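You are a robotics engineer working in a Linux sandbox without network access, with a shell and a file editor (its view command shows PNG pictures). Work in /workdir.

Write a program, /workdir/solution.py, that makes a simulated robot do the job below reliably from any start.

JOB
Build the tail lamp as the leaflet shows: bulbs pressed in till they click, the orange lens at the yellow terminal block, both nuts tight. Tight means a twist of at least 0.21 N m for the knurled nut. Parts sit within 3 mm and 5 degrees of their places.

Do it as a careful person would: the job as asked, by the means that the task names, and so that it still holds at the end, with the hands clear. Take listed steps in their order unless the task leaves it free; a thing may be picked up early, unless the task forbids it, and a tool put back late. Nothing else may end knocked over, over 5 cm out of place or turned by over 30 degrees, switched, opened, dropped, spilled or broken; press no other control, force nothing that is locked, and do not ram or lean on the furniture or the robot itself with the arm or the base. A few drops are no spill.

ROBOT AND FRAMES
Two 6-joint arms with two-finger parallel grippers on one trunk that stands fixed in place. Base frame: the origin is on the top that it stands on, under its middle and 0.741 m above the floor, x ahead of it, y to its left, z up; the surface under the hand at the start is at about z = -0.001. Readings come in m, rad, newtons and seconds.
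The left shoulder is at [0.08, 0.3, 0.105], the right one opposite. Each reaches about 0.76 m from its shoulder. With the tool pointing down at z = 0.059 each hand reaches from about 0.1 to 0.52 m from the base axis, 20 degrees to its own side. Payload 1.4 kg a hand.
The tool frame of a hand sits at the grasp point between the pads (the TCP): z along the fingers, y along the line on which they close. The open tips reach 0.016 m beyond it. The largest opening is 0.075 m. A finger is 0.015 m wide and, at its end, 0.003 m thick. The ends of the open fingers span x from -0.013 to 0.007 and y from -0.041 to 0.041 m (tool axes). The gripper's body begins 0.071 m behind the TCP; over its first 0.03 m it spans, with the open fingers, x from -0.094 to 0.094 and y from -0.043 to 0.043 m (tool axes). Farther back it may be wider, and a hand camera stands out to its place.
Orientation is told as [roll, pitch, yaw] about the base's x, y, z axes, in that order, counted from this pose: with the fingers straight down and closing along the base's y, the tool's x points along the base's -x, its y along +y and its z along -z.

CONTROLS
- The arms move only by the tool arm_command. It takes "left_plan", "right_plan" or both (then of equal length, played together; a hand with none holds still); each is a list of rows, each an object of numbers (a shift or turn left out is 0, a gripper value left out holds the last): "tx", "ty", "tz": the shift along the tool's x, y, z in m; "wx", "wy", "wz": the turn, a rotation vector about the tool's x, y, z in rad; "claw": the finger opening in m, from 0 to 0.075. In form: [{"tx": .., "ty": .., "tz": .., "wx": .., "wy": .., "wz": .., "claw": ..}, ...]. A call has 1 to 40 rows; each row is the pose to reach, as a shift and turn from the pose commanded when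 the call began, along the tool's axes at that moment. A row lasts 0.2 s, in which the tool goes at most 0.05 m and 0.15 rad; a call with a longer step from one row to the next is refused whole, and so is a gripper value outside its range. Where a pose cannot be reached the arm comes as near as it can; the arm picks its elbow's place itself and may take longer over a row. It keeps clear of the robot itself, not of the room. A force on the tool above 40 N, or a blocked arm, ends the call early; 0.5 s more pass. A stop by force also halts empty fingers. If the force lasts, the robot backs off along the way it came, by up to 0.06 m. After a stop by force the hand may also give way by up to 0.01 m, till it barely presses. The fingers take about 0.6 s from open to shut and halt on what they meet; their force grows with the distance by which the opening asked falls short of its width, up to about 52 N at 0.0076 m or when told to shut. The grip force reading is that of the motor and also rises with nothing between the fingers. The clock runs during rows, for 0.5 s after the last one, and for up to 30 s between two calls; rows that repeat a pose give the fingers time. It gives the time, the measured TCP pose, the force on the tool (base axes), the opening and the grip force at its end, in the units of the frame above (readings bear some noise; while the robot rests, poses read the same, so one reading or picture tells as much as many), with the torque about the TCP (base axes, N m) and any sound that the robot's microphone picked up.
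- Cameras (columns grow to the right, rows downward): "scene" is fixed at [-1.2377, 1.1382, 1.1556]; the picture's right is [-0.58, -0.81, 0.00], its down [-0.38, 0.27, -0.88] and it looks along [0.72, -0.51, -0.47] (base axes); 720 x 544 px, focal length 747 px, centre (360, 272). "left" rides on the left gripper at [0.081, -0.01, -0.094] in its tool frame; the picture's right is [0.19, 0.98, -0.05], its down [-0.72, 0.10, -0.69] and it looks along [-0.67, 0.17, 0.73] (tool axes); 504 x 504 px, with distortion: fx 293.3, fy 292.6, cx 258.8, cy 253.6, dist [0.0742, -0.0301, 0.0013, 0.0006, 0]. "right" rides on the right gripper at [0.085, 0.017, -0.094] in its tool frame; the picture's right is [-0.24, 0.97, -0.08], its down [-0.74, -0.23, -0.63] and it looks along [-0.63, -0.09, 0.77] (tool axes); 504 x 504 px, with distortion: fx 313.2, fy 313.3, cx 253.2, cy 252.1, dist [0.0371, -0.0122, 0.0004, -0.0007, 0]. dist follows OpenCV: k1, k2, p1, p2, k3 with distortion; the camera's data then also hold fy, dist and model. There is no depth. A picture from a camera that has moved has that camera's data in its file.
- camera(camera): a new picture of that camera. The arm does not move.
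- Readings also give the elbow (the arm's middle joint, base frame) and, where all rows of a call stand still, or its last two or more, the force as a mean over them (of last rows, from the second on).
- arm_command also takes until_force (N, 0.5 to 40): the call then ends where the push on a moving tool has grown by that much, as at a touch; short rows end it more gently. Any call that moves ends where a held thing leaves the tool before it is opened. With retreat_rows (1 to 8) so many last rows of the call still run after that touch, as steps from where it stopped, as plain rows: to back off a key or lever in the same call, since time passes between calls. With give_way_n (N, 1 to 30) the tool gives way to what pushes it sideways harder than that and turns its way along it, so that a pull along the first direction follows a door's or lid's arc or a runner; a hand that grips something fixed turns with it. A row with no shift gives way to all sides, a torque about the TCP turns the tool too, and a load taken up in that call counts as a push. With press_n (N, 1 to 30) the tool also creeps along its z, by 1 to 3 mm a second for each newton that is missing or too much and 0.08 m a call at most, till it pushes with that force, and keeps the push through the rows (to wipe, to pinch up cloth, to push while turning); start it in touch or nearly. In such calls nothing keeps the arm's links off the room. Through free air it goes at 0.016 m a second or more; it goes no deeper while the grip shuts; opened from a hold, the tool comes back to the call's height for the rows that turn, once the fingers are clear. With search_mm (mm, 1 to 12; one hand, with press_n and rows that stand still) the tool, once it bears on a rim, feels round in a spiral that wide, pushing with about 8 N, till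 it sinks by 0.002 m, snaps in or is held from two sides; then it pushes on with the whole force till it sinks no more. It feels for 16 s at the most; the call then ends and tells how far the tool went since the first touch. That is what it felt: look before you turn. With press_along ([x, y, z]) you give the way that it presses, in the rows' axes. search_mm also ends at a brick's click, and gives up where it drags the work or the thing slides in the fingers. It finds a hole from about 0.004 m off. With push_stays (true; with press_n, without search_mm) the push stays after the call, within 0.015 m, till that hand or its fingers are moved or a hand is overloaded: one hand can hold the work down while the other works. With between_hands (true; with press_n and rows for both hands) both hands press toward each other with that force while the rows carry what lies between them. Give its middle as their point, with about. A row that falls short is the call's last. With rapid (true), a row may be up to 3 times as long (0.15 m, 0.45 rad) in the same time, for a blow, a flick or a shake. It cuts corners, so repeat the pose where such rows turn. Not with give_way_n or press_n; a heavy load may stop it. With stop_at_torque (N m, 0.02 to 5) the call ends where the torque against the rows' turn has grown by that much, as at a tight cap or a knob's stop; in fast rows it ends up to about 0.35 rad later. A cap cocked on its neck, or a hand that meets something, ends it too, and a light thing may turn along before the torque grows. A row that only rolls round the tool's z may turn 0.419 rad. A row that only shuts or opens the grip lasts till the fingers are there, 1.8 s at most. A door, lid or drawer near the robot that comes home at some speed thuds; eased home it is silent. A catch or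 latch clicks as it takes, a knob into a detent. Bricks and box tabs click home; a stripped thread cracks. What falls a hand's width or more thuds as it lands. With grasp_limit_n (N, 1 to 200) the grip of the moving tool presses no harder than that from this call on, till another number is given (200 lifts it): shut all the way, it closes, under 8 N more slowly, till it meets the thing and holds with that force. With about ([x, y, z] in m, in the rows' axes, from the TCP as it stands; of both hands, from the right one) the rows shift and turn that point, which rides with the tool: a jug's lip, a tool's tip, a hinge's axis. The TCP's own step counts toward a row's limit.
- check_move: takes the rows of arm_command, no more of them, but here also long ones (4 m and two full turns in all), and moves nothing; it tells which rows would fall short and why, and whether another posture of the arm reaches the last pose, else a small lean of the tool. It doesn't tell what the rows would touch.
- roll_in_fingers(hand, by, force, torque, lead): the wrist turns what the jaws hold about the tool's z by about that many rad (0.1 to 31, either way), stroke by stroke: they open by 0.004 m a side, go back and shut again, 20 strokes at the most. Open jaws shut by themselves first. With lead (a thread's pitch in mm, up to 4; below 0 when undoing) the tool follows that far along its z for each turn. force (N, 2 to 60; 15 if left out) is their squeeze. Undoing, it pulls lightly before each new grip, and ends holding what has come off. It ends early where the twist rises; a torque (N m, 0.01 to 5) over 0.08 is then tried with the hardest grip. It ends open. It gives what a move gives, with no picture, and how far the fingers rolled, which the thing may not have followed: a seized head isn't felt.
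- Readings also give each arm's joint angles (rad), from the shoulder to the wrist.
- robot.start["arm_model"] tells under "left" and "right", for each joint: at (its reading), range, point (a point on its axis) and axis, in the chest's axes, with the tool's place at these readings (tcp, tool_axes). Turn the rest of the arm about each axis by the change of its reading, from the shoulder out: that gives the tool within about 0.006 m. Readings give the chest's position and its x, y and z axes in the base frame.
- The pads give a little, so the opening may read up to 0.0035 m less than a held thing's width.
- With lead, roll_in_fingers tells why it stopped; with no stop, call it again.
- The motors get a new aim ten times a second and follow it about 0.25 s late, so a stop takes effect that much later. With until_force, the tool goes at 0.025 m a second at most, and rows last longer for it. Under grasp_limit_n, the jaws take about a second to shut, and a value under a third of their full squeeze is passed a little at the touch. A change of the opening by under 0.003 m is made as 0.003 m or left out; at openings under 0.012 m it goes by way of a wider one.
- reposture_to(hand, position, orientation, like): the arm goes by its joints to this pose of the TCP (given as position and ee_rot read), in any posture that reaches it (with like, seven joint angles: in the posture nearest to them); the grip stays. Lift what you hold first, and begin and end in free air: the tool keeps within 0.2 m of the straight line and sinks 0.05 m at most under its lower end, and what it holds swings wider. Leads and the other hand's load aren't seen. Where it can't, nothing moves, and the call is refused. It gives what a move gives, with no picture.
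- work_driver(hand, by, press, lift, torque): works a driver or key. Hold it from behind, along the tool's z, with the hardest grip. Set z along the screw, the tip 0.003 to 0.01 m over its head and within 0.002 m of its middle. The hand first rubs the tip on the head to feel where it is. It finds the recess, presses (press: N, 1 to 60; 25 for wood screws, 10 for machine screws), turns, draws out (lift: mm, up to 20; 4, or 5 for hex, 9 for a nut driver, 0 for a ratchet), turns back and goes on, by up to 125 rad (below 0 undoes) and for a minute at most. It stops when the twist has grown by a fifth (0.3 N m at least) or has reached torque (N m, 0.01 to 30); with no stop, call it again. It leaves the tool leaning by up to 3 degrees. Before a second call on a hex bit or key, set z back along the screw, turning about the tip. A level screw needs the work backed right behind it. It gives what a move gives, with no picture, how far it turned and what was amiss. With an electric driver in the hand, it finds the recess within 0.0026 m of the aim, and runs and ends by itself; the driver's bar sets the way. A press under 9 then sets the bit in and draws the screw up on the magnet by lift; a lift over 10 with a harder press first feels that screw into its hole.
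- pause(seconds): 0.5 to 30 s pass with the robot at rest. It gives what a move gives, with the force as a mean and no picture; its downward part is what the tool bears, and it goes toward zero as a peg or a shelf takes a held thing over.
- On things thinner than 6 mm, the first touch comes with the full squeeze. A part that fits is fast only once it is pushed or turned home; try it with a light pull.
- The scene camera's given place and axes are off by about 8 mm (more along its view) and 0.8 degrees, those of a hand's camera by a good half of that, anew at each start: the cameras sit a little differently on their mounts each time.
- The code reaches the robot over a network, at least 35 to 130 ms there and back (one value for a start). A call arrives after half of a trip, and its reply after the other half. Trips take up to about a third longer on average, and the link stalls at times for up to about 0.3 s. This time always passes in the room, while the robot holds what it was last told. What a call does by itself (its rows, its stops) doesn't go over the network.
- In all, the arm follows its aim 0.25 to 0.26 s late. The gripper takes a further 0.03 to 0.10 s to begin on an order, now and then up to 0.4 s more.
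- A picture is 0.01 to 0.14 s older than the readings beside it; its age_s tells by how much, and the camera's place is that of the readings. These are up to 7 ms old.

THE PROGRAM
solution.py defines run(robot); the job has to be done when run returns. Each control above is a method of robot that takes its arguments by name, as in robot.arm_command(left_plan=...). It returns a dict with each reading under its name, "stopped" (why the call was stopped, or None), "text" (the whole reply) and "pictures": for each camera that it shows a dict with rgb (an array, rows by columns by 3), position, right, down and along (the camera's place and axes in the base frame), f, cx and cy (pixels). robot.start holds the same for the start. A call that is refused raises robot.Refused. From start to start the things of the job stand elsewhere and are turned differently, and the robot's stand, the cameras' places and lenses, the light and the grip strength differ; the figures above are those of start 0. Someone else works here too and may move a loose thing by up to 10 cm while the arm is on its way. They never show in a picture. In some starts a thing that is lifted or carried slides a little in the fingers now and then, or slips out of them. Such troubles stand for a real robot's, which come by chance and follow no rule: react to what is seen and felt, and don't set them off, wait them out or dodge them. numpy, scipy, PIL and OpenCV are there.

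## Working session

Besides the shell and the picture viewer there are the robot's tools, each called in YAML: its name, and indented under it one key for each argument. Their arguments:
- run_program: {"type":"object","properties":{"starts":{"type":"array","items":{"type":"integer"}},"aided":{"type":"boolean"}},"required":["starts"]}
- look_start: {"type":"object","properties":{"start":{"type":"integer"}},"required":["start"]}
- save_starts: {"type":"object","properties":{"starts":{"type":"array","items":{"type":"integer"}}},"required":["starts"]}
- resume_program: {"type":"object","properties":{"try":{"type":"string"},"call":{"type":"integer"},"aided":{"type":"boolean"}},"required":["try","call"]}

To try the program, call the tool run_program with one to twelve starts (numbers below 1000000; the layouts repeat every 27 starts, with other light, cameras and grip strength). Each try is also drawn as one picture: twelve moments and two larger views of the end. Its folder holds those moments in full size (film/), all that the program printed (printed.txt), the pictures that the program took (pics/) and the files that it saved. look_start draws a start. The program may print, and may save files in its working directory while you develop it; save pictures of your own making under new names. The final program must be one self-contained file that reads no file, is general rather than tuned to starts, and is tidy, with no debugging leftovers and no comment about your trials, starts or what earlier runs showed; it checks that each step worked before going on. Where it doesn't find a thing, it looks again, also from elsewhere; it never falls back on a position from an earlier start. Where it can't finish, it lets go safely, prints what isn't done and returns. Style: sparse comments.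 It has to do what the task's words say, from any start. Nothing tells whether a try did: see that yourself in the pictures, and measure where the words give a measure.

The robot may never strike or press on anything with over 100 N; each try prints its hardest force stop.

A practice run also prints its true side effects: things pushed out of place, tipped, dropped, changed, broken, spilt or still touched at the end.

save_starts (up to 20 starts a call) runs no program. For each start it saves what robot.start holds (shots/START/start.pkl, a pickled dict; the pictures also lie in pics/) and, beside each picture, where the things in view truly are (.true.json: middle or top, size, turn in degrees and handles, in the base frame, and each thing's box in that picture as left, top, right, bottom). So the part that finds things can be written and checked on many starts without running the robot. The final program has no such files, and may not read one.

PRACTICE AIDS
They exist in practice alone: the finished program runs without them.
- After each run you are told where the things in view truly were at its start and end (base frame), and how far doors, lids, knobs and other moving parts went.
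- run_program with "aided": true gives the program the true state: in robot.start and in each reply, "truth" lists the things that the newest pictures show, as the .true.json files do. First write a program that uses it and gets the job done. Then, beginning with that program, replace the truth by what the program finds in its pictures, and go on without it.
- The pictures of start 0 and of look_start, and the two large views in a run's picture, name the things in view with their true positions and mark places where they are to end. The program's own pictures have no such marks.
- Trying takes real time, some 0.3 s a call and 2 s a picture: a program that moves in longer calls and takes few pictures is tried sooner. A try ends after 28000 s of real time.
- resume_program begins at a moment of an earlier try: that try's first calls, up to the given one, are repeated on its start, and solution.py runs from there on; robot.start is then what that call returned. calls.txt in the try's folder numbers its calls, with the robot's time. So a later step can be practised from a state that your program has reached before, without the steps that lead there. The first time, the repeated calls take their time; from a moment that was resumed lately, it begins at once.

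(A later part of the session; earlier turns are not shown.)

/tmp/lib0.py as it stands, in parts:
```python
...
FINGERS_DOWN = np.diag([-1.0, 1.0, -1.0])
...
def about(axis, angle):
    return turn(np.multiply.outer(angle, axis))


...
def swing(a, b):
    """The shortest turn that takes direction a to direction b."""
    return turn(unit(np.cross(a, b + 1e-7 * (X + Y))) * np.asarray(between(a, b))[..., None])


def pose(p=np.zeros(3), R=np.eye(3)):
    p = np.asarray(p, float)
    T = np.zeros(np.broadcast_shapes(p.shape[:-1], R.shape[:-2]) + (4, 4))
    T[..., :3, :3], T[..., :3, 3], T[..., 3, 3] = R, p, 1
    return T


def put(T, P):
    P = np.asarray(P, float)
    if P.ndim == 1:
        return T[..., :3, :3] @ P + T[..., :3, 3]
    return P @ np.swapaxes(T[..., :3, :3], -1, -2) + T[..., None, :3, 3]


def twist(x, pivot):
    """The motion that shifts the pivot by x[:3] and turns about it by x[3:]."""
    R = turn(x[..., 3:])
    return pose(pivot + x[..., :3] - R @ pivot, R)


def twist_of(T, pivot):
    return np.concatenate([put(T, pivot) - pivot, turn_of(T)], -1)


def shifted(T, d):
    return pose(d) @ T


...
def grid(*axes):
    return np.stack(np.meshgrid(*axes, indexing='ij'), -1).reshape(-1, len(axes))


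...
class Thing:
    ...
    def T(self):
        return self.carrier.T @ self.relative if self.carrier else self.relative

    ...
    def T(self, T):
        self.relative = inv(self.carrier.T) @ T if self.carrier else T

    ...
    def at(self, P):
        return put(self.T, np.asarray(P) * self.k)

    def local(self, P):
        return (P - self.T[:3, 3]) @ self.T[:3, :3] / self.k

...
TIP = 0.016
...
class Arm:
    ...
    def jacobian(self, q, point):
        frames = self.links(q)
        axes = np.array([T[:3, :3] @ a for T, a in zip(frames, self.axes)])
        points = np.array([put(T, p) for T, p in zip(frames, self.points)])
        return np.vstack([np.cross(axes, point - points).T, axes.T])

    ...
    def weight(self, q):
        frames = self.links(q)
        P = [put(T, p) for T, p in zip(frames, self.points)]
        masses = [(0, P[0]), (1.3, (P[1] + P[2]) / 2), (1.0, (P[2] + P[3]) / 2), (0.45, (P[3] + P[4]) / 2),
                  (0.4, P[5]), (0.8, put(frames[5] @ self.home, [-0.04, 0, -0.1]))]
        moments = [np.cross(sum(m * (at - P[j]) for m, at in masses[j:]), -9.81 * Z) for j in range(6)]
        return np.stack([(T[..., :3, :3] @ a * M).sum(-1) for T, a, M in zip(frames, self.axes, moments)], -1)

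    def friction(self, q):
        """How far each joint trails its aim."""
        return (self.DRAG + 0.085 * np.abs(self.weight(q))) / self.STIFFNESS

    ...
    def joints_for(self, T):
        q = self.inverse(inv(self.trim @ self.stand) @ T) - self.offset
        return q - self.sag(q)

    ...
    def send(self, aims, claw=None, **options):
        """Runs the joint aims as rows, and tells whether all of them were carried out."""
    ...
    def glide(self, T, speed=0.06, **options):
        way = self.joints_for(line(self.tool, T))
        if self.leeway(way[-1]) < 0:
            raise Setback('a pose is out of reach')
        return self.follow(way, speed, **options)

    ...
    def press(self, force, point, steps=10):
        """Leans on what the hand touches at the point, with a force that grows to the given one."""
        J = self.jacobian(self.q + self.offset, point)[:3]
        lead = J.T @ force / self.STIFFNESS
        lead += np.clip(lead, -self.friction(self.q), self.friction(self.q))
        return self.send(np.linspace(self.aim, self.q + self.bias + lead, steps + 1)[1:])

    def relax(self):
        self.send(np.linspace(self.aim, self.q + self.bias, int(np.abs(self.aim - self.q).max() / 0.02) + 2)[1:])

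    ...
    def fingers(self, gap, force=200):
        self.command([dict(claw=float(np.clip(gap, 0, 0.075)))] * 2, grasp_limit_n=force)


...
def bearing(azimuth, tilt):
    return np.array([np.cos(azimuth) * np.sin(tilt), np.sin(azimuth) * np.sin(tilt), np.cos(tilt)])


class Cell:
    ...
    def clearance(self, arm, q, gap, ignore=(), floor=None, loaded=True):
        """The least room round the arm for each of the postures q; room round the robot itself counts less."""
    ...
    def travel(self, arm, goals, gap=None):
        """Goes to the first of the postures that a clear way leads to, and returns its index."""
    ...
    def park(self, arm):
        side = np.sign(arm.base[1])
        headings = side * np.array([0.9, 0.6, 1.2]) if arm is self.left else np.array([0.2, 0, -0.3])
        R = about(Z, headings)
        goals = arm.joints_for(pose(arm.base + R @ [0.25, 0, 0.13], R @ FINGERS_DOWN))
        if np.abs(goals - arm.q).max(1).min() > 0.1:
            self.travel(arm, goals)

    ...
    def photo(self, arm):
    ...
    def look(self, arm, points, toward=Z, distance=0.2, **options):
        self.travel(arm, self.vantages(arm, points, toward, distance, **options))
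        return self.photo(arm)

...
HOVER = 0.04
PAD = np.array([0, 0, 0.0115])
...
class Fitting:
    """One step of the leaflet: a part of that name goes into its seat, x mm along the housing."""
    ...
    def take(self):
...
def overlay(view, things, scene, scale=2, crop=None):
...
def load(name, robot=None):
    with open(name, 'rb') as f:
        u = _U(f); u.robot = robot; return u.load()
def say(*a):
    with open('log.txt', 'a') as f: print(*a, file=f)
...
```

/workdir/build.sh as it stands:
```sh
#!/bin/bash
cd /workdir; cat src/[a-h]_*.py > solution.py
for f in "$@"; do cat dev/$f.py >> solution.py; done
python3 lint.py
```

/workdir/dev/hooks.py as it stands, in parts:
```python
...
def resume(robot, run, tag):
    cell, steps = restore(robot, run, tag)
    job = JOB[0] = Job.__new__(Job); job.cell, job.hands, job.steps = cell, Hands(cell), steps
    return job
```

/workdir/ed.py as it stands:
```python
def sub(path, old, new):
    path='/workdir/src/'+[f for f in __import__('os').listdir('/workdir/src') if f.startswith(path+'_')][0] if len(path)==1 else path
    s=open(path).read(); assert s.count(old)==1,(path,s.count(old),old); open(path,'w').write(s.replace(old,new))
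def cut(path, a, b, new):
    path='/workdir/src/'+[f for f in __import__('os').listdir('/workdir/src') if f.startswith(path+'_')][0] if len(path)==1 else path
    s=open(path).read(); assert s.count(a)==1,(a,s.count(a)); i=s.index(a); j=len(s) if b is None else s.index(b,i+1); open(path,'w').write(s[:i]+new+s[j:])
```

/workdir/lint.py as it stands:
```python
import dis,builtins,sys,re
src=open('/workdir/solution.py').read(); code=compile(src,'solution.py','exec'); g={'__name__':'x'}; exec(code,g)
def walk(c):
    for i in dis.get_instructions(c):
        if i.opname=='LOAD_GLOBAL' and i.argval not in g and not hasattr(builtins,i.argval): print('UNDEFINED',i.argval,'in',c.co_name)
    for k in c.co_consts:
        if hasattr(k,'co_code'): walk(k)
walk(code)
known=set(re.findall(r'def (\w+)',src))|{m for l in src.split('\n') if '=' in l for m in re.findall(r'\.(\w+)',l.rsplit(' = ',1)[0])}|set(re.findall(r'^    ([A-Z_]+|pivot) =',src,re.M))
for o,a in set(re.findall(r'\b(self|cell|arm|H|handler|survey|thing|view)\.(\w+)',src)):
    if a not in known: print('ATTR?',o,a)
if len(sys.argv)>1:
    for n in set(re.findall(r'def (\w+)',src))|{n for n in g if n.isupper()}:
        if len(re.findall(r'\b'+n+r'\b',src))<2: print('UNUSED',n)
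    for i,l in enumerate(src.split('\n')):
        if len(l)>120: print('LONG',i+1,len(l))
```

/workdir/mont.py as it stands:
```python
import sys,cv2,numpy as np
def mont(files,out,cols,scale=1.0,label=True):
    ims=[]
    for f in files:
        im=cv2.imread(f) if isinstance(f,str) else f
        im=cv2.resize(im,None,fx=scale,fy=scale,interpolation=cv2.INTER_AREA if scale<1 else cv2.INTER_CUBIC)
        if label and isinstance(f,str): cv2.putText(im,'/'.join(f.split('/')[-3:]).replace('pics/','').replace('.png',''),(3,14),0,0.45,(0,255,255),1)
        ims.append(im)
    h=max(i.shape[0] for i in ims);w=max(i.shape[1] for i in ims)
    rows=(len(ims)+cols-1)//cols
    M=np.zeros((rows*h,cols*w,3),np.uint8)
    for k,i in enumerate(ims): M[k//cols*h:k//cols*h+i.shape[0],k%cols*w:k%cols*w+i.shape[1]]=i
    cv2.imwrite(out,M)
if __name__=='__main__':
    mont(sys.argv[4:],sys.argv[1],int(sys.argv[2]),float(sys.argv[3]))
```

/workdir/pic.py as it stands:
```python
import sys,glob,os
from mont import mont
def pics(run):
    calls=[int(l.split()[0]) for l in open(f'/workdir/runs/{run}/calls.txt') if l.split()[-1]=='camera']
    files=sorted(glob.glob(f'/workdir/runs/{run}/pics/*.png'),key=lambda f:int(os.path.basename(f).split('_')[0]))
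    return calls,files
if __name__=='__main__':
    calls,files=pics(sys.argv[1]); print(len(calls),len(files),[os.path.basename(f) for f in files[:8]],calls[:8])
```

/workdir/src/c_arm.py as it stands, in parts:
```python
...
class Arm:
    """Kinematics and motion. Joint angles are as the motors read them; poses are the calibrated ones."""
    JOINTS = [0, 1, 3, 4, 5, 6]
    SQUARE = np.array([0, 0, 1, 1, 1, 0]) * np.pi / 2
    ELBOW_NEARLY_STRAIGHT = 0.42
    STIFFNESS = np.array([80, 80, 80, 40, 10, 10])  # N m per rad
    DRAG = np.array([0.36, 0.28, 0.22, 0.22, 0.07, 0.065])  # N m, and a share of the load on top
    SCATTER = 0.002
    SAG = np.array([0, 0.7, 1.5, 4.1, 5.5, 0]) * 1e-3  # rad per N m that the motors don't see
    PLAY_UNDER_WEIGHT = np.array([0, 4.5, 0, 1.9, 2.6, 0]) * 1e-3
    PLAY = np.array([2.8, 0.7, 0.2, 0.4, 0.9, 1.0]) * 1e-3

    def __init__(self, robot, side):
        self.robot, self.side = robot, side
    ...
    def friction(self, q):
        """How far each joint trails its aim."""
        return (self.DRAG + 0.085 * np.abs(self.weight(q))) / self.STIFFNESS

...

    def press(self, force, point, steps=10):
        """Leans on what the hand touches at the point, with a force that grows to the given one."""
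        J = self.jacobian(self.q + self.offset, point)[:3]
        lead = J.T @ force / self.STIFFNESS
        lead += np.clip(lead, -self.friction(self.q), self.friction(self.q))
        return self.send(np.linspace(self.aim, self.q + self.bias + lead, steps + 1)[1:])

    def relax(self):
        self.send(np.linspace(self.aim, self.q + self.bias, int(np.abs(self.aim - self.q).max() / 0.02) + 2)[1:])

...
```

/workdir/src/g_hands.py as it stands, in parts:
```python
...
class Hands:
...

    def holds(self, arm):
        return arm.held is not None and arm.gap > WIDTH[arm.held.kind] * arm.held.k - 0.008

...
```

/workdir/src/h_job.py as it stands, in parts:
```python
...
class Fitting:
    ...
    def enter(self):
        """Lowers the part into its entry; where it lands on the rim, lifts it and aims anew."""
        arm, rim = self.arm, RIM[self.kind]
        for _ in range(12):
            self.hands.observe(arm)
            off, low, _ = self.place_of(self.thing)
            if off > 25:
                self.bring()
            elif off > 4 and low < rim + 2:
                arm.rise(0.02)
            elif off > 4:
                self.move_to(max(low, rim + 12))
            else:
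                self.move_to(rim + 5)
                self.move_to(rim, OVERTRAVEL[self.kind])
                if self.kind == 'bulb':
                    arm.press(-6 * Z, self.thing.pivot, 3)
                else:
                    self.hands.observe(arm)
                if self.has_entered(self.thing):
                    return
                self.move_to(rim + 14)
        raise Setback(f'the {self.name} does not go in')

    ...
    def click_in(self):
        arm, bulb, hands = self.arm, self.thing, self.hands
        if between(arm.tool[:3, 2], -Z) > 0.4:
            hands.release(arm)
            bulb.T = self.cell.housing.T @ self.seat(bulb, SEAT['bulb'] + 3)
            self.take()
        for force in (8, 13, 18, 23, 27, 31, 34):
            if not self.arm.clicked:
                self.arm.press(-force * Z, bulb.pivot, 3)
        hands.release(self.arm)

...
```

```bash
cd /workdir
cat > dev/r_x.py <<'EOF'
def run(robot):
    job = resume(robot, '027', '457'); cell = job.cell; H = job.hands; R, L = cell.right, cell.left
    try:
        b = [t for t in cell.things if t.kind == 'bezel'][0]
        cell.park(L); ims = []
        cell.floor = cell.board.T[2, 3] + 0.012
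        for x in (-88, 88):
            for az in (np.pi, np.pi + np.sign((b.at(x * X) - b.pivot)[1]) * -1.0):
                p = b.at([x, 0, 0]) - 0.025 * X
                v = cell.look(R, [p], bearing(az, 1.15), 0.11, loose=0.15, ignore=cell.things); say(v.eye - p)
                ims.append(overlay(v, [b], [], 3, (p, 700)))
        cv2.imwrite('side.jpg', np.vstack([np.hstack(ims[:2]), np.hstack(ims[2:])]))
    except Exception: say(traceback.format_exc())
EOF
./build.sh dbg hooks r_x
```

```text
(no output)
```

resume_program:
  try: "027_start26"
  call: 457

```text
start 26: the program ran to its end; ended at 645 s after 18 calls; force stops 0; side effects: the hand isn't clear of tl bezel; picture: runs/028_start26/film.png
truly, at the start (base frame, m): lamp housing middle [0.272, 0.146, 0.027], turned -93.0 degrees; reflector plate middle [0.237, -0.29, 0.012], turned -93.0 degrees; cork gasket middle [0.325, -0.293, 0.013], turned 90.0 degrees; lamp bezel middle [0.407, -0.3, 0.012], turned 87.0 degrees; orange lens middle [0.375, 0.154, 0.014], turned -170.0 degrees; red lens middle [0.458, 0.22, 0.014], turned 37.0 degrees; white lens middle [0.359, 0.067, 0.014], turned -75.0 degrees; push-in bulb middle [0.295, 0.343, 0.018], turned -124.0 degrees; push-in bulb middle [0.331, 0.32, 0.018], turned -71.0 degrees; push-in bulb middle [0.411, 0.271, 0.01], turned 90.0 degrees; knurled nut middle [0.333, 0.375, 0.008], turned -42.0 degrees; knurled nut middle [0.432, 0.386, 0.008], turned 51.0 degrees; plate board middle [0.317, -0.295, 0.002], turned -93.0 degrees; lamp board middle [0.347, 0.21, 0.001], turned -93.0 degrees; tail lamp leaflet middle [0.623, -0.039, 0.125], turned -92.0 degrees
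truly, at the end (base frame, m): lamp housing middle [0.272, 0.146, 0.027], turned -93.0 degrees; reflector plate middle [0.28, 0.146, 0.026], turned -93.0 degrees; cork gasket middle [0.279, 0.146, 0.031], turned 87.0 degrees; lamp bezel middle [0.407, -0.3, 0.012], turned 87.0 degrees; orange lens middle [0.283, 0.2, 0.042], turned -170.0 degrees; red lens middle [0.279, 0.146, 0.042], turned -31.0 degrees; white lens middle [0.276, 0.09, 0.042], turned -118.0 degrees; push-in bulb middle [0.28, 0.145, 0.03], turned -143.0 degrees; push-in bulb middle [0.283, 0.2, 0.03], turned -104.0 degrees; push-in bulb middle [0.276, 0.091, 0.03], turned 54.0 degrees; knurled nut middle [0.333, 0.376, 0.008], turned -42.0 degrees; knurled nut middle [0.432, 0.386, 0.008], turned 51.0 degrees; plate board middle [0.317, -0.295, 0.002], turned -93.0 degrees; lamp board middle [0.347, 0.21, 0.001], turned -93.0 degrees; tail lamp leaflet middle [0.623, -0.039, 0.125], turned -92.0 degrees
```

View /workdir/runs/028_start26/side.jpg

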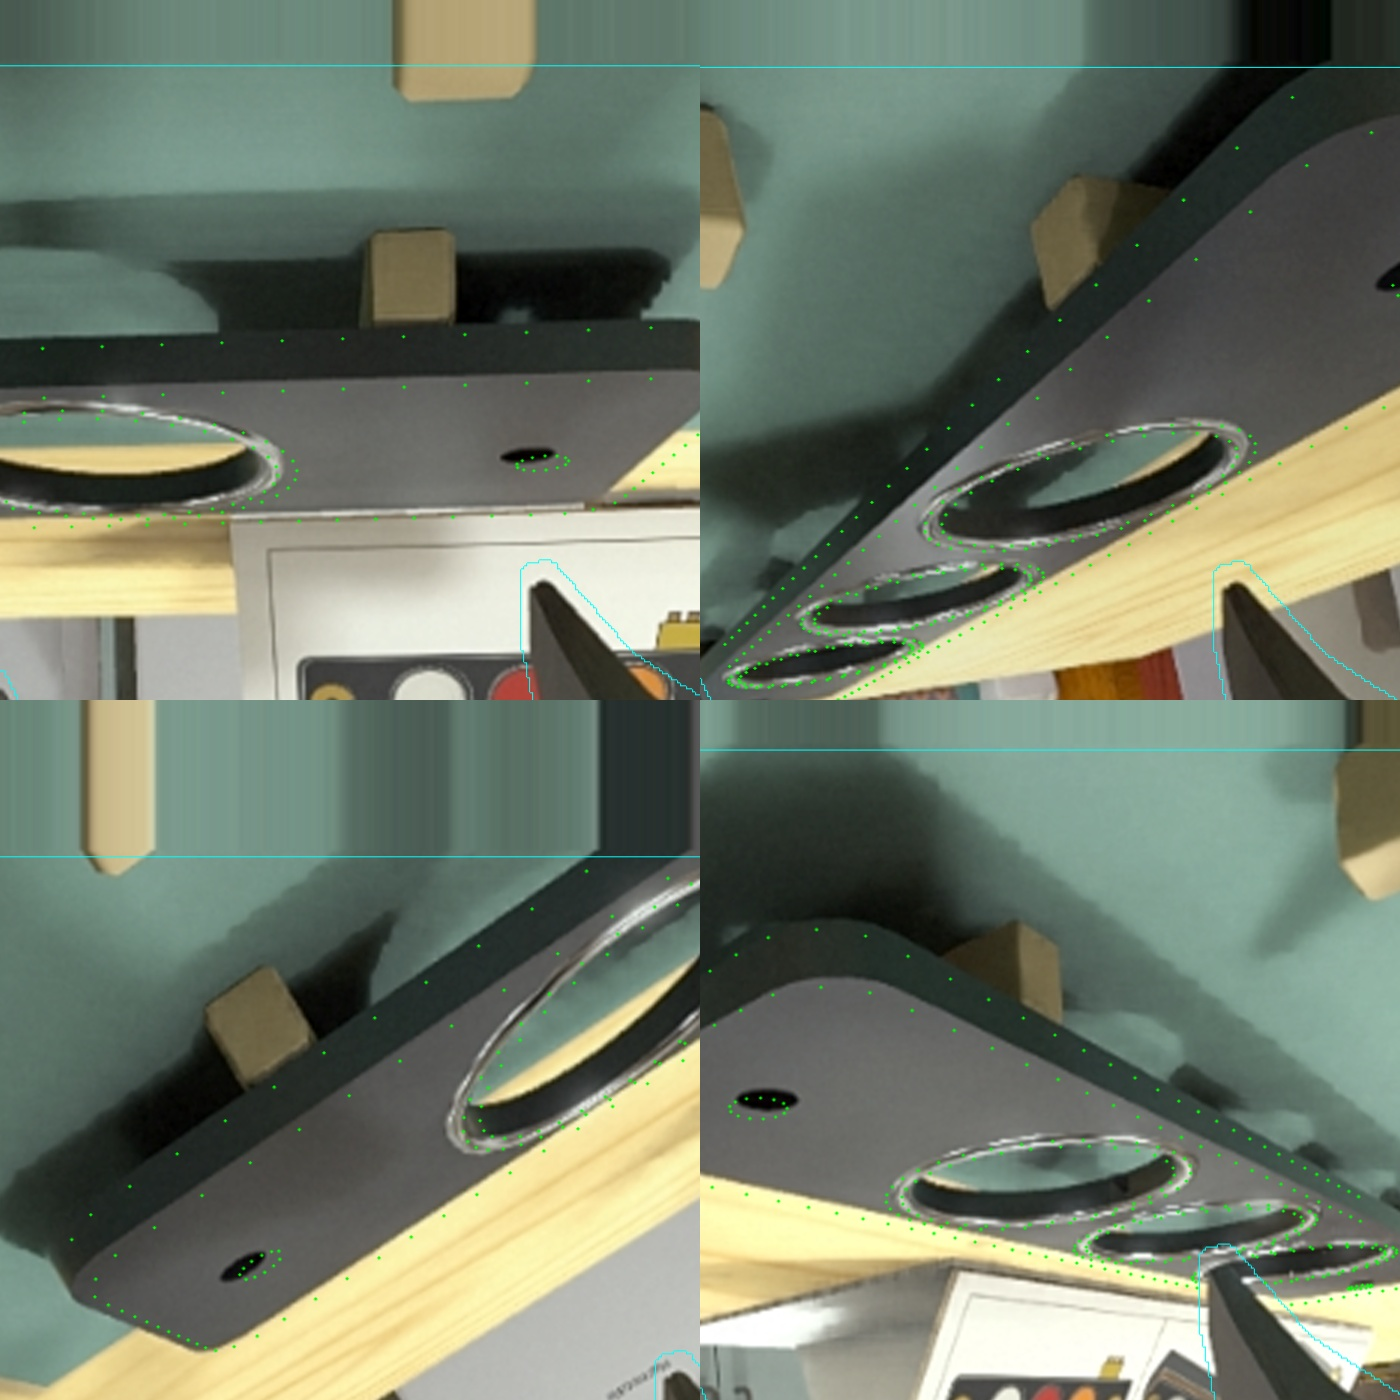

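```bash
cd /workdir && python3 - <<'EOF'
import pickle,glob,numpy as np
for f in sorted(glob.glob('runs/02[2-7]_start*/calls.pkl')):
    log=pickle.load(open(f,'rb'))
    for a,b in zip(log,log[1:]):
        k=a[2]
        if 'right_plan' in k and k.get('grasp_limit_n',200)<100:
            print(f[5:16],a[0],'gap',a[3]['right_finger_gap'],'rise',((np.array(b[3]['right_position'])-a[3]['right_position'])*1e3).round(1),b[3]['right_contact_force'],b[3]['right_moment'])
EOF
```

```text
022_start0/ 97 gap 0.0577 rise [-2.1 -0.3 37. ] [0.7, -1.0, -2.3] [0.01, -0.06, -0.03]
022_start12 98 gap 0.0583 rise [-1.2 -2.3 36.7] [0.1, 0.5, -2.8] [-0.04, -0.02, 0.01]
022_start5/ 95 gap 0.0551 rise [ 0.9  0.4 38.2] [0.3, -0.2, -3.1] [-0.04, -0.04, -0.01]
023_start0/ 96 gap 0.0577 rise [-1.5  0.2 37.3] [-0.9, -0.2, -5.2] [0.04, -0.05, 0.05]
023_start12 97 gap 0.0583 rise [-2.4  0.2 37.4] [-1.1, -0.5, -4.9] [-0.04, -0.09, 0.0]
023_start5/ 94 gap 0.0552 rise [ 0.4  0.5 37.9] [-0.1, 0.6, -3.6] [-0.04, -0.04, -0.03]
024_start0/ 96 gap 0.0574 rise [-1.2  0.3 37.4] [-0.3, -0.2, -3.2] [0.04, -0.07, -0.01]
024_start12 98 gap 0.0583 rise [-0.3  0.  36.7] [0.5, -1.2, -2.5] [-0.06, -0.04, -0.01]
024_start5/ 95 gap 0.0553 rise [ 1.1  0.8 37.9] [-1.2, 0.5, -4.6] [-0.03, -0.06, -0.04]
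026_start1/ 96 gap 0.0591 rise [-1.4  0.2 37.1] [-0.3, -0.8, -4.6] [0.04, -0.03, 0.04]
026_start12 99 gap 0.0583 rise [-2.4 -1.2 35.5] [-0.2, 1.4, -3.8] [-0.05, -0.08, -0.03]
026_start20 93 gap 0.0584 rise [-2.2  1.  37.5] [-0.2, 0.8, -3.7] [0.0, 0.0, -0.03]
026_start26 98 gap 0.0538 rise [-0.7 -2.5 38.8] [0.0, 1.2, -2.0] [-0.03, -0.04, -0.04]
027_start1/ 97 gap 0.0591 rise [-1.5 -0.7 37.4] [-0.2, 1.0, -3.9] [0.06, -0.05, 0.01]
027_start1/ 239 gap 0.0589 rise [-0.4 -0.5 38.8] [-1.4, -0.5, -2.3] [0.03, 0.0, 0.02]
027_start1/ 396 gap 0.0593 rise [-1.1  0.3 35. ] [3.7, 0.2, -2.9] [0.04, -0.03, 0.02]
027_start20 94 gap 0.0584 rise [-1.6  1.6 37.7] [0.0, 1.2, -2.2] [0.02, -0.07, -0.01]
027_start20 230 gap 0.0581 rise [-0.5 -1.1 39.8] [-0.3, 0.1, -1.8] [-0.02, -0.05, 0.01]
027_start20 396 gap 0.0584 rise [-2.  -1.8 36.3] [0.1, -0.3, -2.9] [-0.04, -0.03, 0.01]
027_start26 99 gap 0.0538 rise [-0.8 -2.1 38.5] [-0.1, 1.6, -3.5] [-0.03, -0.05, 0.02]
027_start26 267 gap 0.0538 rise [ 0.8 -1.  39.1] [-0.4, 2.0, -1.7] [0.02, -0.02, 0.0]
027_start26 469 gap 0.0542 rise [ 6.2 -1.5 27.8] [0.2, 0.9, -7.9] [-0.12, -0.47, -0.02]
027_start26 532 gap 0.0546 rise [ 3.5 -0.8 29. ] [-2.4, -1.4, -7.0] [0.14, -0.24, 0.09]
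027_start26 676 gap 0.0542 rise [ 8.2 -3.6 28.5] [-3.3, -1.1, -8.4] [0.1, -0.39, -0.01]
```

```bash
cd /workdir && cat > /tmp/e.py <<'EOF'
import sys; sys.path.insert(0,'/workdir')
from ed import *
sub('g','''    def holds(self, arm):''','''    def hold_down(self, arm, spots, force):
        """Presses shut fingertips on one of the spots, the earlier in the list the better."""
        cell = self.cell
        index, tilt, aside, spin = grid(range(len(spots)), np.arange(0, 1.2, 0.1), (-0.6, -0.3, 0, 0.3, 0.6),
                                        np.arange(0, 6.2, 0.52)).T
        P = spots[index.astype(int)]
        back = bearing(np.arctan2(*(arm.base - spots[0])[1::-1]) + aside, tilt).T
        tools = pose(P, swing(Z, back) @ about(Z, spin) @ FINGERS_DOWN) @ pose(-TIP * Z)
        q, above = (arm.joints_for(shifted(tools, z * Z)) for z in (0.016, HOVER))
        leeway = np.minimum(arm.leeway(q), arm.leeway(above))
        ok = np.flatnonzero(leeway > 0.1)
        ok = ok[np.argsort((0.2 * index + 2 * tilt + aside ** 2 + 0.2 * q[:, 5] ** 2 + 0.2 / leeway)[ok])][:400]
        ok = [i for i in ok if cell.clearance(arm, np.array([q[i], above[i]]), 0, floor=cell.table).min() > 0.006]
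        tool = tools[ok[cell.travel(arm, above[ok], 0.003)]]
        arm.glide(shifted(tool, 0.012 * Z))
        arm.glide(shifted(tool, -0.003 * Z), 0.02, free=False)
        arm.press(-force * Z, put(arm.tool, TIP * Z))

    def holds(self, arm):''')
EOF
python3 /tmp/e.py
cat > dev/r_x.py <<'EOF'
def run(robot):
    job = resume(robot, '027', '457'); cell = job.cell; H = job.hands; R, L = cell.right, cell.left
    try:
        f = Fitting(cell, 'bezel', 0); f.take(); b = f.thing
        spots = b.at(grid((-70, -40, 0, 40, 70), (-50, 50), (-10,)))
        spots = spots[norm(spots - cell.racks['gasket'][:3, 3], axis=1) < 0.09]
        spots = spots[np.argsort(norm(spots - put(R.tool, PAD), axis=1))]; say(spots)
        H.hold_down(L, spots, 20); say('pin', put(L.tool, TIP * Z), L.tool[:3, 2], L.force, 'grip', put(R.tool, PAD))
        T0 = R.tool; ims = [cell.photo(R).rgb, cell.photo(L).rgb]
        for F in (4, 8, 12, 16):
            R.press(F * Z, put(R.tool, PAD), 4); say(F, (R.tool - T0)[:3, 3] * 1e3, R.force, R.gap, 'pin', put(L.tool, TIP * Z) * 1e3, L.force)
            if F in (8, 16) or (R.tool - T0)[2, 3] > 0.02: ims += [cell.photo(R).rgb, cell.photo(L).rgb]
            if (R.tool - T0)[2, 3] > 0.02: break
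        cv2.imwrite('side.jpg', np.vstack([np.hstack(ims[0::2]), np.hstack(ims[1::2])])[..., ::-1])
    except Exception: say(traceback.format_exc())
EOF
./build.sh dbg hooks r_x
```

```text
(no output)
```

resume_program:
  try: "027_start26"
  call: 457

```text
start 26: the program ran to its end; ended at 658 s after 24 calls; force stops 0; side effects: tl plates is still touched; tl bezel is still touched; picture: runs/029_start26/film.png
truly, at the start (base frame, m): lamp housing middle [0.272, 0.146, 0.027], turned -93.0 degrees; reflector plate middle [0.237, -0.29, 0.012], turned -93.0 degrees; cork gasket middle [0.325, -0.293, 0.013], turned 90.0 degrees; lamp bezel middle [0.407, -0.3, 0.012], turned 87.0 degrees; orange lens middle [0.375, 0.154, 0.014], turned -170.0 degrees; red lens middle [0.458, 0.22, 0.014], turned 37.0 degrees; white lens middle [0.359, 0.067, 0.014], turned -75.0 degrees; push-in bulb middle [0.295, 0.343, 0.018], turned -124.0 degrees; push-in bulb middle [0.331, 0.32, 0.018], turned -71.0 degrees; push-in bulb middle [0.411, 0.271, 0.01], turned 90.0 degrees; knurled nut middle [0.333, 0.375, 0.008], turned -42.0 degrees; knurled nut middle [0.432, 0.386, 0.008], turned 51.0 degrees; plate board middle [0.317, -0.295, 0.002], turned -93.0 degrees; lamp board middle [0.347, 0.21, 0.001], turned -93.0 degrees; tail lamp leaflet middle [0.623, -0.039, 0.125], turned -92.0 degrees
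truly, at the end (base frame, m): lamp housing middle [0.272, 0.146, 0.027], turned -93.0 degrees; reflector plate middle [0.28, 0.146, 0.026], turned -93.0 degrees; cork gasket middle [0.279, 0.146, 0.031], turned 87.0 degrees; lamp bezel middle [0.408, -0.302, 0.012], turned 86.0 degrees; orange lens middle [0.283, 0.2, 0.042], turned -170.0 degrees; red lens middle [0.279, 0.146, 0.042], turned -31.0 degrees; knurled nut middle [0.333, 0.376, 0.008], turned -42.0 degrees; knurled nut middle [0.432, 0.386, 0.008], turned 51.0 degrees; plate board middle [0.317, -0.296, 0.002], turned -94.0 degrees; tail lamp leaflet middle [0.623, -0.039, 0.125], turned -92.0 degrees; oil cabinet middle [0.213, -0.099, -0.357], turned -93.0 degrees; lamp board middle [0.347, 0.21, 0.001], turned -93.0 degrees; station board middle [0.354, -0.011, -0.375], turned -93.0 degrees
```

```bash
cd /workdir && tail -20 runs/029_start26/log.txt | cut -c1-200
```

```text
459 GRASP right bezel [ 410.21 -298.21   15.77] [-0.01  0.    1.  ] cost 3.7 tilt -15.0 gap 70
  track grasp bezel 0.89 credit 0.92 [-0.36  0.14 -1.43 -1.5   2.89 -1.77]
463   settle right 0.5 -> 0.5 in 0 [ 0.32 -0.64  0.98]
465   settle right 1.3 -> 0.2 in 1 [ 0.11 -0.13 -0.08]
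[[ 0.36 -0.3   0.  ]
 [ 0.36 -0.33  0.  ]
 [ 0.36 -0.36  0.  ]
 [ 0.36 -0.26  0.  ]
 [ 0.37 -0.23  0.  ]]
pin [ 0.37 -0.23 -0.  ] [ 0.31 -0.6  -0.74] [-4.   6.4 23.8] grip [ 0.41 -0.32  0.01]
4 [ 0.28 -0.63  0.03] [-0.6  0.  -4.5] 0.0542 pin [ 366.38 -230.59   -0.97] [-4.   6.4 23.8]
8 [ 0.35 -1.33  0.45] [-2.  -0.5 -9.9] 0.0542 pin [ 366.38 -230.59   -0.97] [-4.   6.4 23.8]
12 [ 0.58 -1.53  0.86] [  0.1  -0.2 -11.5] 0.0542 pin [ 366.38 -230.59   -0.97] [-4.   6.4 23.8]
16 [ 0.99 -1.25  1.37] [ -1.2  -1.5 -17.7] 0.0542 pin [ 366.38 -230.59   -0.97] [-4.   6.4 23.8]
```

```bash
cd /workdir && cat > /tmp/e.py <<'EOF'
import sys; sys.path.insert(0,'/workdir')
from ed import *
cut('c','''    def press(self''','''        lead += np.clip''','''    def press(self, force, point, moment=0 * Z, steps=3):
        """Bears on what the hand touches at the point, with a force and a moment that grow to the given ones."""
        lead = self.jacobian(self.q + self.offset, point).T @ np.r_[force, moment] / self.STIFFNESS
''')
sub('g','arm.press(-force * Z, put(arm.tool, TIP * Z))','arm.press(-force * Z, put(arm.tool, TIP * Z), steps=8)')
sub('h','self.thing.pivot, 3)','self.thing.pivot)')
sub('h','bulb.pivot, 3)','bulb.pivot)')
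EOF
python3 /tmp/e.py
cat > dev/r_x.py <<'EOF'
def run(robot):
    job = resume(robot, '027', '457'); cell = job.cell; H = job.hands; R, L = cell.right, cell.left
    try:
        f = Fitting(cell, 'bezel', 0); f.take(); b = f.thing
        inward = b.T[:3, 1] * np.sign(b.local(cell.racks['gasket'][:3, 3])[1]); axis = np.cross(Z, inward)
        R.fingers(0, 200)
        T0 = R.tool; ims = [cell.photo(R).rgb]
        for M in (0.5, 1, 1.5, 2, 2.5, 3):
            R.press(-M / 0.2 * Z, put(R.tool, PAD), M * axis); x = twist_of(R.tool @ inv(T0), T0[:3, 3]); say(M, x * 1e3, R.force, cell.robot.log[-1][3]['right_moment'], R.gap)
            if x[3:] @ axis > 0.07: break
        ims += [cell.photo(R).rgb]
        R.relax(); R.glide(shifted(T0, 0.02 * Z), 0.03); say('lift', twist_of(R.tool @ inv(T0), T0[:3, 3]) * 1e3, R.force, cell.robot.log[-1][3]['right_moment'], R.gap)
        ims += [cell.photo(R).rgb]
        cv2.imwrite('side.jpg', np.hstack(ims)[..., ::-1])
    except Exception: say(traceback.format_exc())
EOF
./build.sh dbg hooks r_x
```

```text
(no output)
```

resume_program:
  try: "027_start26"
  call: 457

```text
start 26: the program ran to its end; ended at 650 s after 21 calls; force stops 0; side effects: tl bezel is still touched; picture: runs/030_start26/film.png
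truly, at the start (base frame, m): lamp housing middle [0.272, 0.146, 0.027], turned -93.0 degrees; reflector plate middle [0.237, -0.29, 0.012], turned -93.0 degrees; cork gasket middle [0.325, -0.293, 0.013], turned 90.0 degrees; lamp bezel middle [0.407, -0.3, 0.012], turned 87.0 degrees; orange lens middle [0.375, 0.154, 0.014], turned -170.0 degrees; red lens middle [0.458, 0.22, 0.014], turned 37.0 degrees; white lens middle [0.359, 0.067, 0.014], turned -75.0 degrees; push-in bulb middle [0.295, 0.343, 0.018], turned -124.0 degrees; push-in bulb middle [0.331, 0.32, 0.018], turned -71.0 degrees; push-in bulb middle [0.411, 0.271, 0.01], turned 90.0 degrees; knurled nut middle [0.333, 0.375, 0.008], turned -42.0 degrees; knurled nut middle [0.432, 0.386, 0.008], turned 51.0 degrees; plate board middle [0.317, -0.295, 0.002], turned -93.0 degrees; lamp board middle [0.347, 0.21, 0.001], turned -93.0 degrees; tail lamp leaflet middle [0.623, -0.039, 0.125], turned -92.0 degrees
truly, at the end (base frame, m): lamp housing middle [0.272, 0.146, 0.027], turned -93.0 degrees; reflector plate middle [0.28, 0.146, 0.026], turned -93.0 degrees; cork gasket middle [0.279, 0.146, 0.031], turned 87.0 degrees; lamp bezel middle [0.413, -0.301, 0.021], turned 87.0 degrees; orange lens middle [0.283, 0.2, 0.042], turned -170.0 degrees; red lens middle [0.279, 0.146, 0.042], turned -31.0 degrees; white lens middle [0.276, 0.09, 0.042], turned -118.0 degrees; knurled nut middle [0.333, 0.376, 0.008], turned -42.0 degrees; knurled nut middle [0.432, 0.386, 0.008], turned 51.0 degrees; plate board middle [0.323, -0.297, 0.009], turned -93.0 degrees; lamp board middle [0.347, 0.21, 0.001], turned -93.0 degrees; tail lamp leaflet middle [0.623, -0.039, 0.125], turned -92.0 degrees
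```

```bash
cd /workdir && tail -n +5 runs/030_start26/log.txt | cut -c1-200
```

```text
0.5 [ 0.12 -0.36  0.04 -0.56  0.4   1.48] [0.1 0.5 1.3] [0.01, 0.02, -0.11] 0.0542
1 [ 0.25  0.43 -0.14 -0.56 -0.58  3.54] [-0.5  0.8  2.8] [-0.02, -0.05, -0.25] 0.0542
1.5 [ 0.57  1.34 -0.23 -0.4  -0.62  6.29] [-0.7  0.6  4.8] [0.05, 0.09, -0.26] 0.0542
2 [ 0.65  0.82 -0.43 -0.34 -0.68  6.72] [-2.5  1.   6.3] [0.04, 0.1, -0.44] 0.0542
2.5 [ 0.73  0.08 -0.52 -0.31 -0.72  5.75] [-3.6  0.7  6.2] [0.01, 0.01, -0.56] 0.0542
3 [ 0.94 -0.33 -0.62 -0.25 -0.7   3.73] [-3.2  0.7  8.3] [-0.03, 0.04, -0.67] 0.0542
lift [ 4.13 -0.68  9.32 -4.13 -3.5   9.9 ] [ 0.   0.6 -7. ] [-0.1, -0.42, -0.02] 0.0542
```

View /workdir/runs/030_start26/side.jpg

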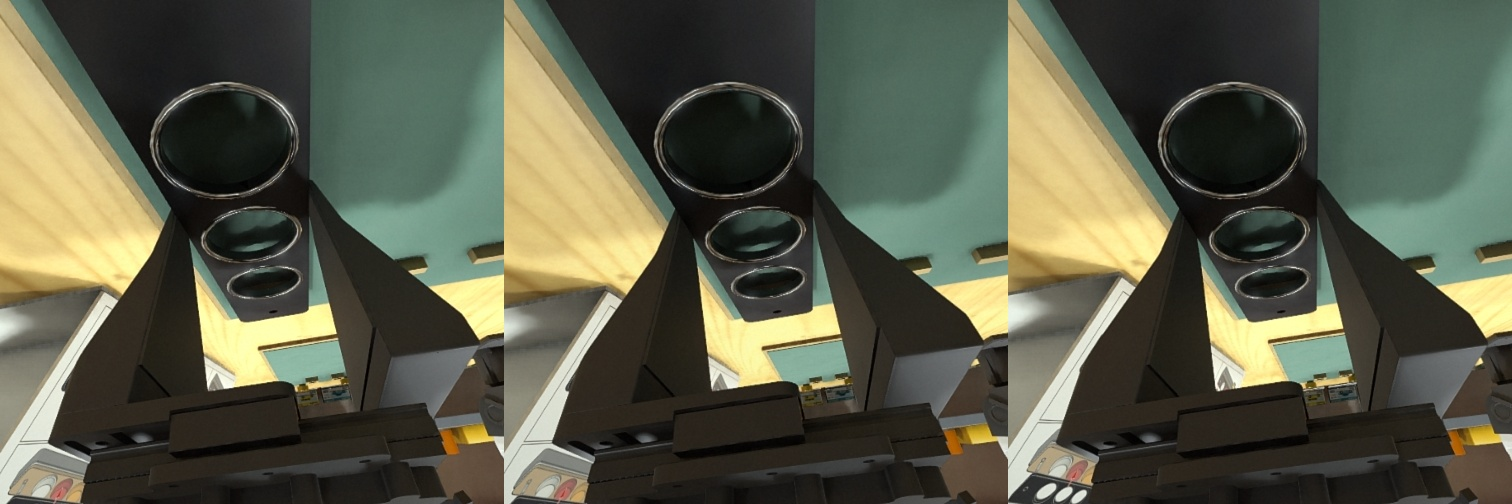

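```bash
cd /workdir
cat > /tmp/e.py <<'EOF'
import sys; sys.path.insert(0,'/workdir')
from ed import *
cut('c','''    def press(self''','''    def relax''','''    def press(self, force, point, T=None, steps=3):
        """Bears on what the hand touches at the point with a force that grows to the given one, going to T if given."""
        lead = self.jacobian(self.q + self.offset, point)[:3].T @ force / self.STIFFNESS
        if T is not None:
            lead += self.joints_for(T) - self.q
        lead += np.clip(lead, -self.friction(self.q), self.friction(self.q))
        return self.send(np.linspace(self.aim, self.q + self.bias + lead, steps + 1)[1:])

''')
cut('c','''    STIFFNESS =''','''    SCATTER''','''    STIFFNESS = np.array([80, 80, 80, 10, 10, 10])  # N m per rad
    DRAG = np.array([4.5, 3.5, 2.8, 5.5, 7, 6.5]) * 1e-3  # rad
    DRAG_UNDER_WEIGHT = np.array([0, 1.06, 1.1, 2.1, 8.3, 0]) * 1e-3  # rad per N m
''')
sub('c','(self.DRAG + 0.085 * np.abs(self.weight(q))) / self.STIFFNESS','self.DRAG + self.DRAG_UNDER_WEIGHT * np.abs(self.weight(q))')
EOF
python3 /tmp/e.py
cat > dev/r_x.py <<'EOF'
def run(robot):
    job = resume(robot, '027', '457'); cell = job.cell; H = job.hands; R, L = cell.right, cell.left
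    try:
        f = Fitting(cell, 'bezel', 0); f.take(); b = f.thing
        inward = b.T[:3, 1] * np.sign(b.local(cell.racks['gasket'][:3, 3])[1]); axis = np.cross(Z, inward)
        R.fingers(0, 200); edge = b.T[:3, 3] + 28 * cell.k * inward
        T0 = R.tool; ims = [cell.photo(R).rgb]
        for a in (0, 0.04, 0.08, 0.12, 0.16, 0.2, 0.25):
            R.press(-15 * Z, put(R.tool, PAD), twist(np.r_[0, 0, 0, a * axis], edge) @ T0); x = twist_of(R.tool @ inv(T0), edge); say(a, x * 1e3, R.force, cell.robot.log[-1][3]['right_moment'], R.gap)
        ims += [cell.photo(R).rgb]
        R.relax(); R.glide(shifted(T0, 0.02 * Z), 0.03); say('lift', twist_of(R.tool @ inv(T0), T0[:3, 3]) * 1e3, R.force, cell.robot.log[-1][3]['right_moment'], R.gap)
        ims += [cell.photo(R).rgb]
        cv2.imwrite('side.jpg', np.hstack(ims)[..., ::-1])
    except Exception: say(traceback.format_exc())
EOF
./build.sh dbg hooks r_x
```

```text
(no output)
```

resume_program:
  try: "027_start26"
  call: 457

```text
start 26: the program ran to its end; ended at 651 s after 22 calls; force stops 0; side effects: tl bezel is still touched; tl plates does not stay where it was left; picture: runs/031_start26/film.png
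truly, at the start (base frame, m): lamp housing middle [0.272, 0.146, 0.027], turned -93.0 degrees; reflector plate middle [0.237, -0.29, 0.012], turned -93.0 degrees; cork gasket middle [0.325, -0.293, 0.013], turned 90.0 degrees; lamp bezel middle [0.407, -0.3, 0.012], turned 87.0 degrees; orange lens middle [0.375, 0.154, 0.014], turned -170.0 degrees; red lens middle [0.458, 0.22, 0.014], turned 37.0 degrees; white lens middle [0.359, 0.067, 0.014], turned -75.0 degrees; push-in bulb middle [0.295, 0.343, 0.018], turned -124.0 degrees; push-in bulb middle [0.331, 0.32, 0.018], turned -71.0 degrees; push-in bulb middle [0.411, 0.271, 0.01], turned 90.0 degrees; knurled nut middle [0.333, 0.375, 0.008], turned -42.0 degrees; knurled nut middle [0.432, 0.386, 0.008], turned 51.0 degrees; plate board middle [0.317, -0.295, 0.002], turned -93.0 degrees; lamp board middle [0.347, 0.21, 0.001], turned -93.0 degrees; tail lamp leaflet middle [0.623, -0.039, 0.125], turned -92.0 degrees
truly, at the end (base frame, m): lamp housing middle [0.272, 0.146, 0.027], turned -93.0 degrees; reflector plate middle [0.28, 0.146, 0.026], turned -93.0 degrees; cork gasket middle [0.279, 0.146, 0.031], turned 87.0 degrees; lamp bezel middle [0.412, -0.301, 0.021], turned 87.0 degrees; orange lens middle [0.283, 0.2, 0.042], turned -170.0 degrees; red lens middle [0.279, 0.146, 0.042], turned -31.0 degrees; white lens middle [0.276, 0.09, 0.042], turned -118.0 degrees; knurled nut middle [0.333, 0.376, 0.008], turned -42.0 degrees; knurled nut middle [0.432, 0.386, 0.008], turned 51.0 degrees; plate board middle [0.322, -0.296, 0.03], turned -93.0 degrees; lamp board middle [0.347, 0.21, 0.001], turned -93.0 degrees; tail lamp leaflet middle [0.623, -0.039, 0.125], turned -92.0 degrees
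```

```bash
cd /workdir && tail -n +5 runs/031_start26/log.txt | cut -c1-200
```

```text
0 [-0.6  -1.63 -1.09 -0.38  3.59 -1.98] [ 2.4  0.2 17.3] [0.16, -0.09, 0.01] 0.0542
0.04 [ -0.93  -1.6   -2.66  -1.59 -28.68  -3.43] [ 2.9 -0.1 17.3] [0.03, 0.16, 0.09] 0.0542
0.08 [ -0.91  -0.03  -4.62  -3.29 -58.95   0.07] [ 3.   0.5 14.6] [0.12, 0.03, -0.01] 0.0542
0.12 [  -0.79    0.81   -6.57   -7.56 -103.29    1.23] [ 3.9  0.7 14.3] [0.03, 0.21, 0.03] 0.0542
0.16 [  -0.88   -0.66   -6.48   -9.36 -138.07   -3.67] [ 3.8  0.3 14. ] [0.01, 0.59, 0.05] 0.054
0.2 [  -1.25    0.15   -6.68  -12.71 -182.41   -0.58] [ 7.6 -0.4 14.3] [0.04, 1.04, 0.07] 0.054
0.25 [  -2.23    0.11   -6.76  -13.73 -225.06   -3.45] [ 4.8 -0.3 11.6] [-0.1, 0.52, 0.07] 0.0536
lift [  3.63  -0.64  10.43  -1.89 -12.82   5.53] [-4.7  0.5 -7.2] [-0.07, -0.44, 0.01] 0.0536
```

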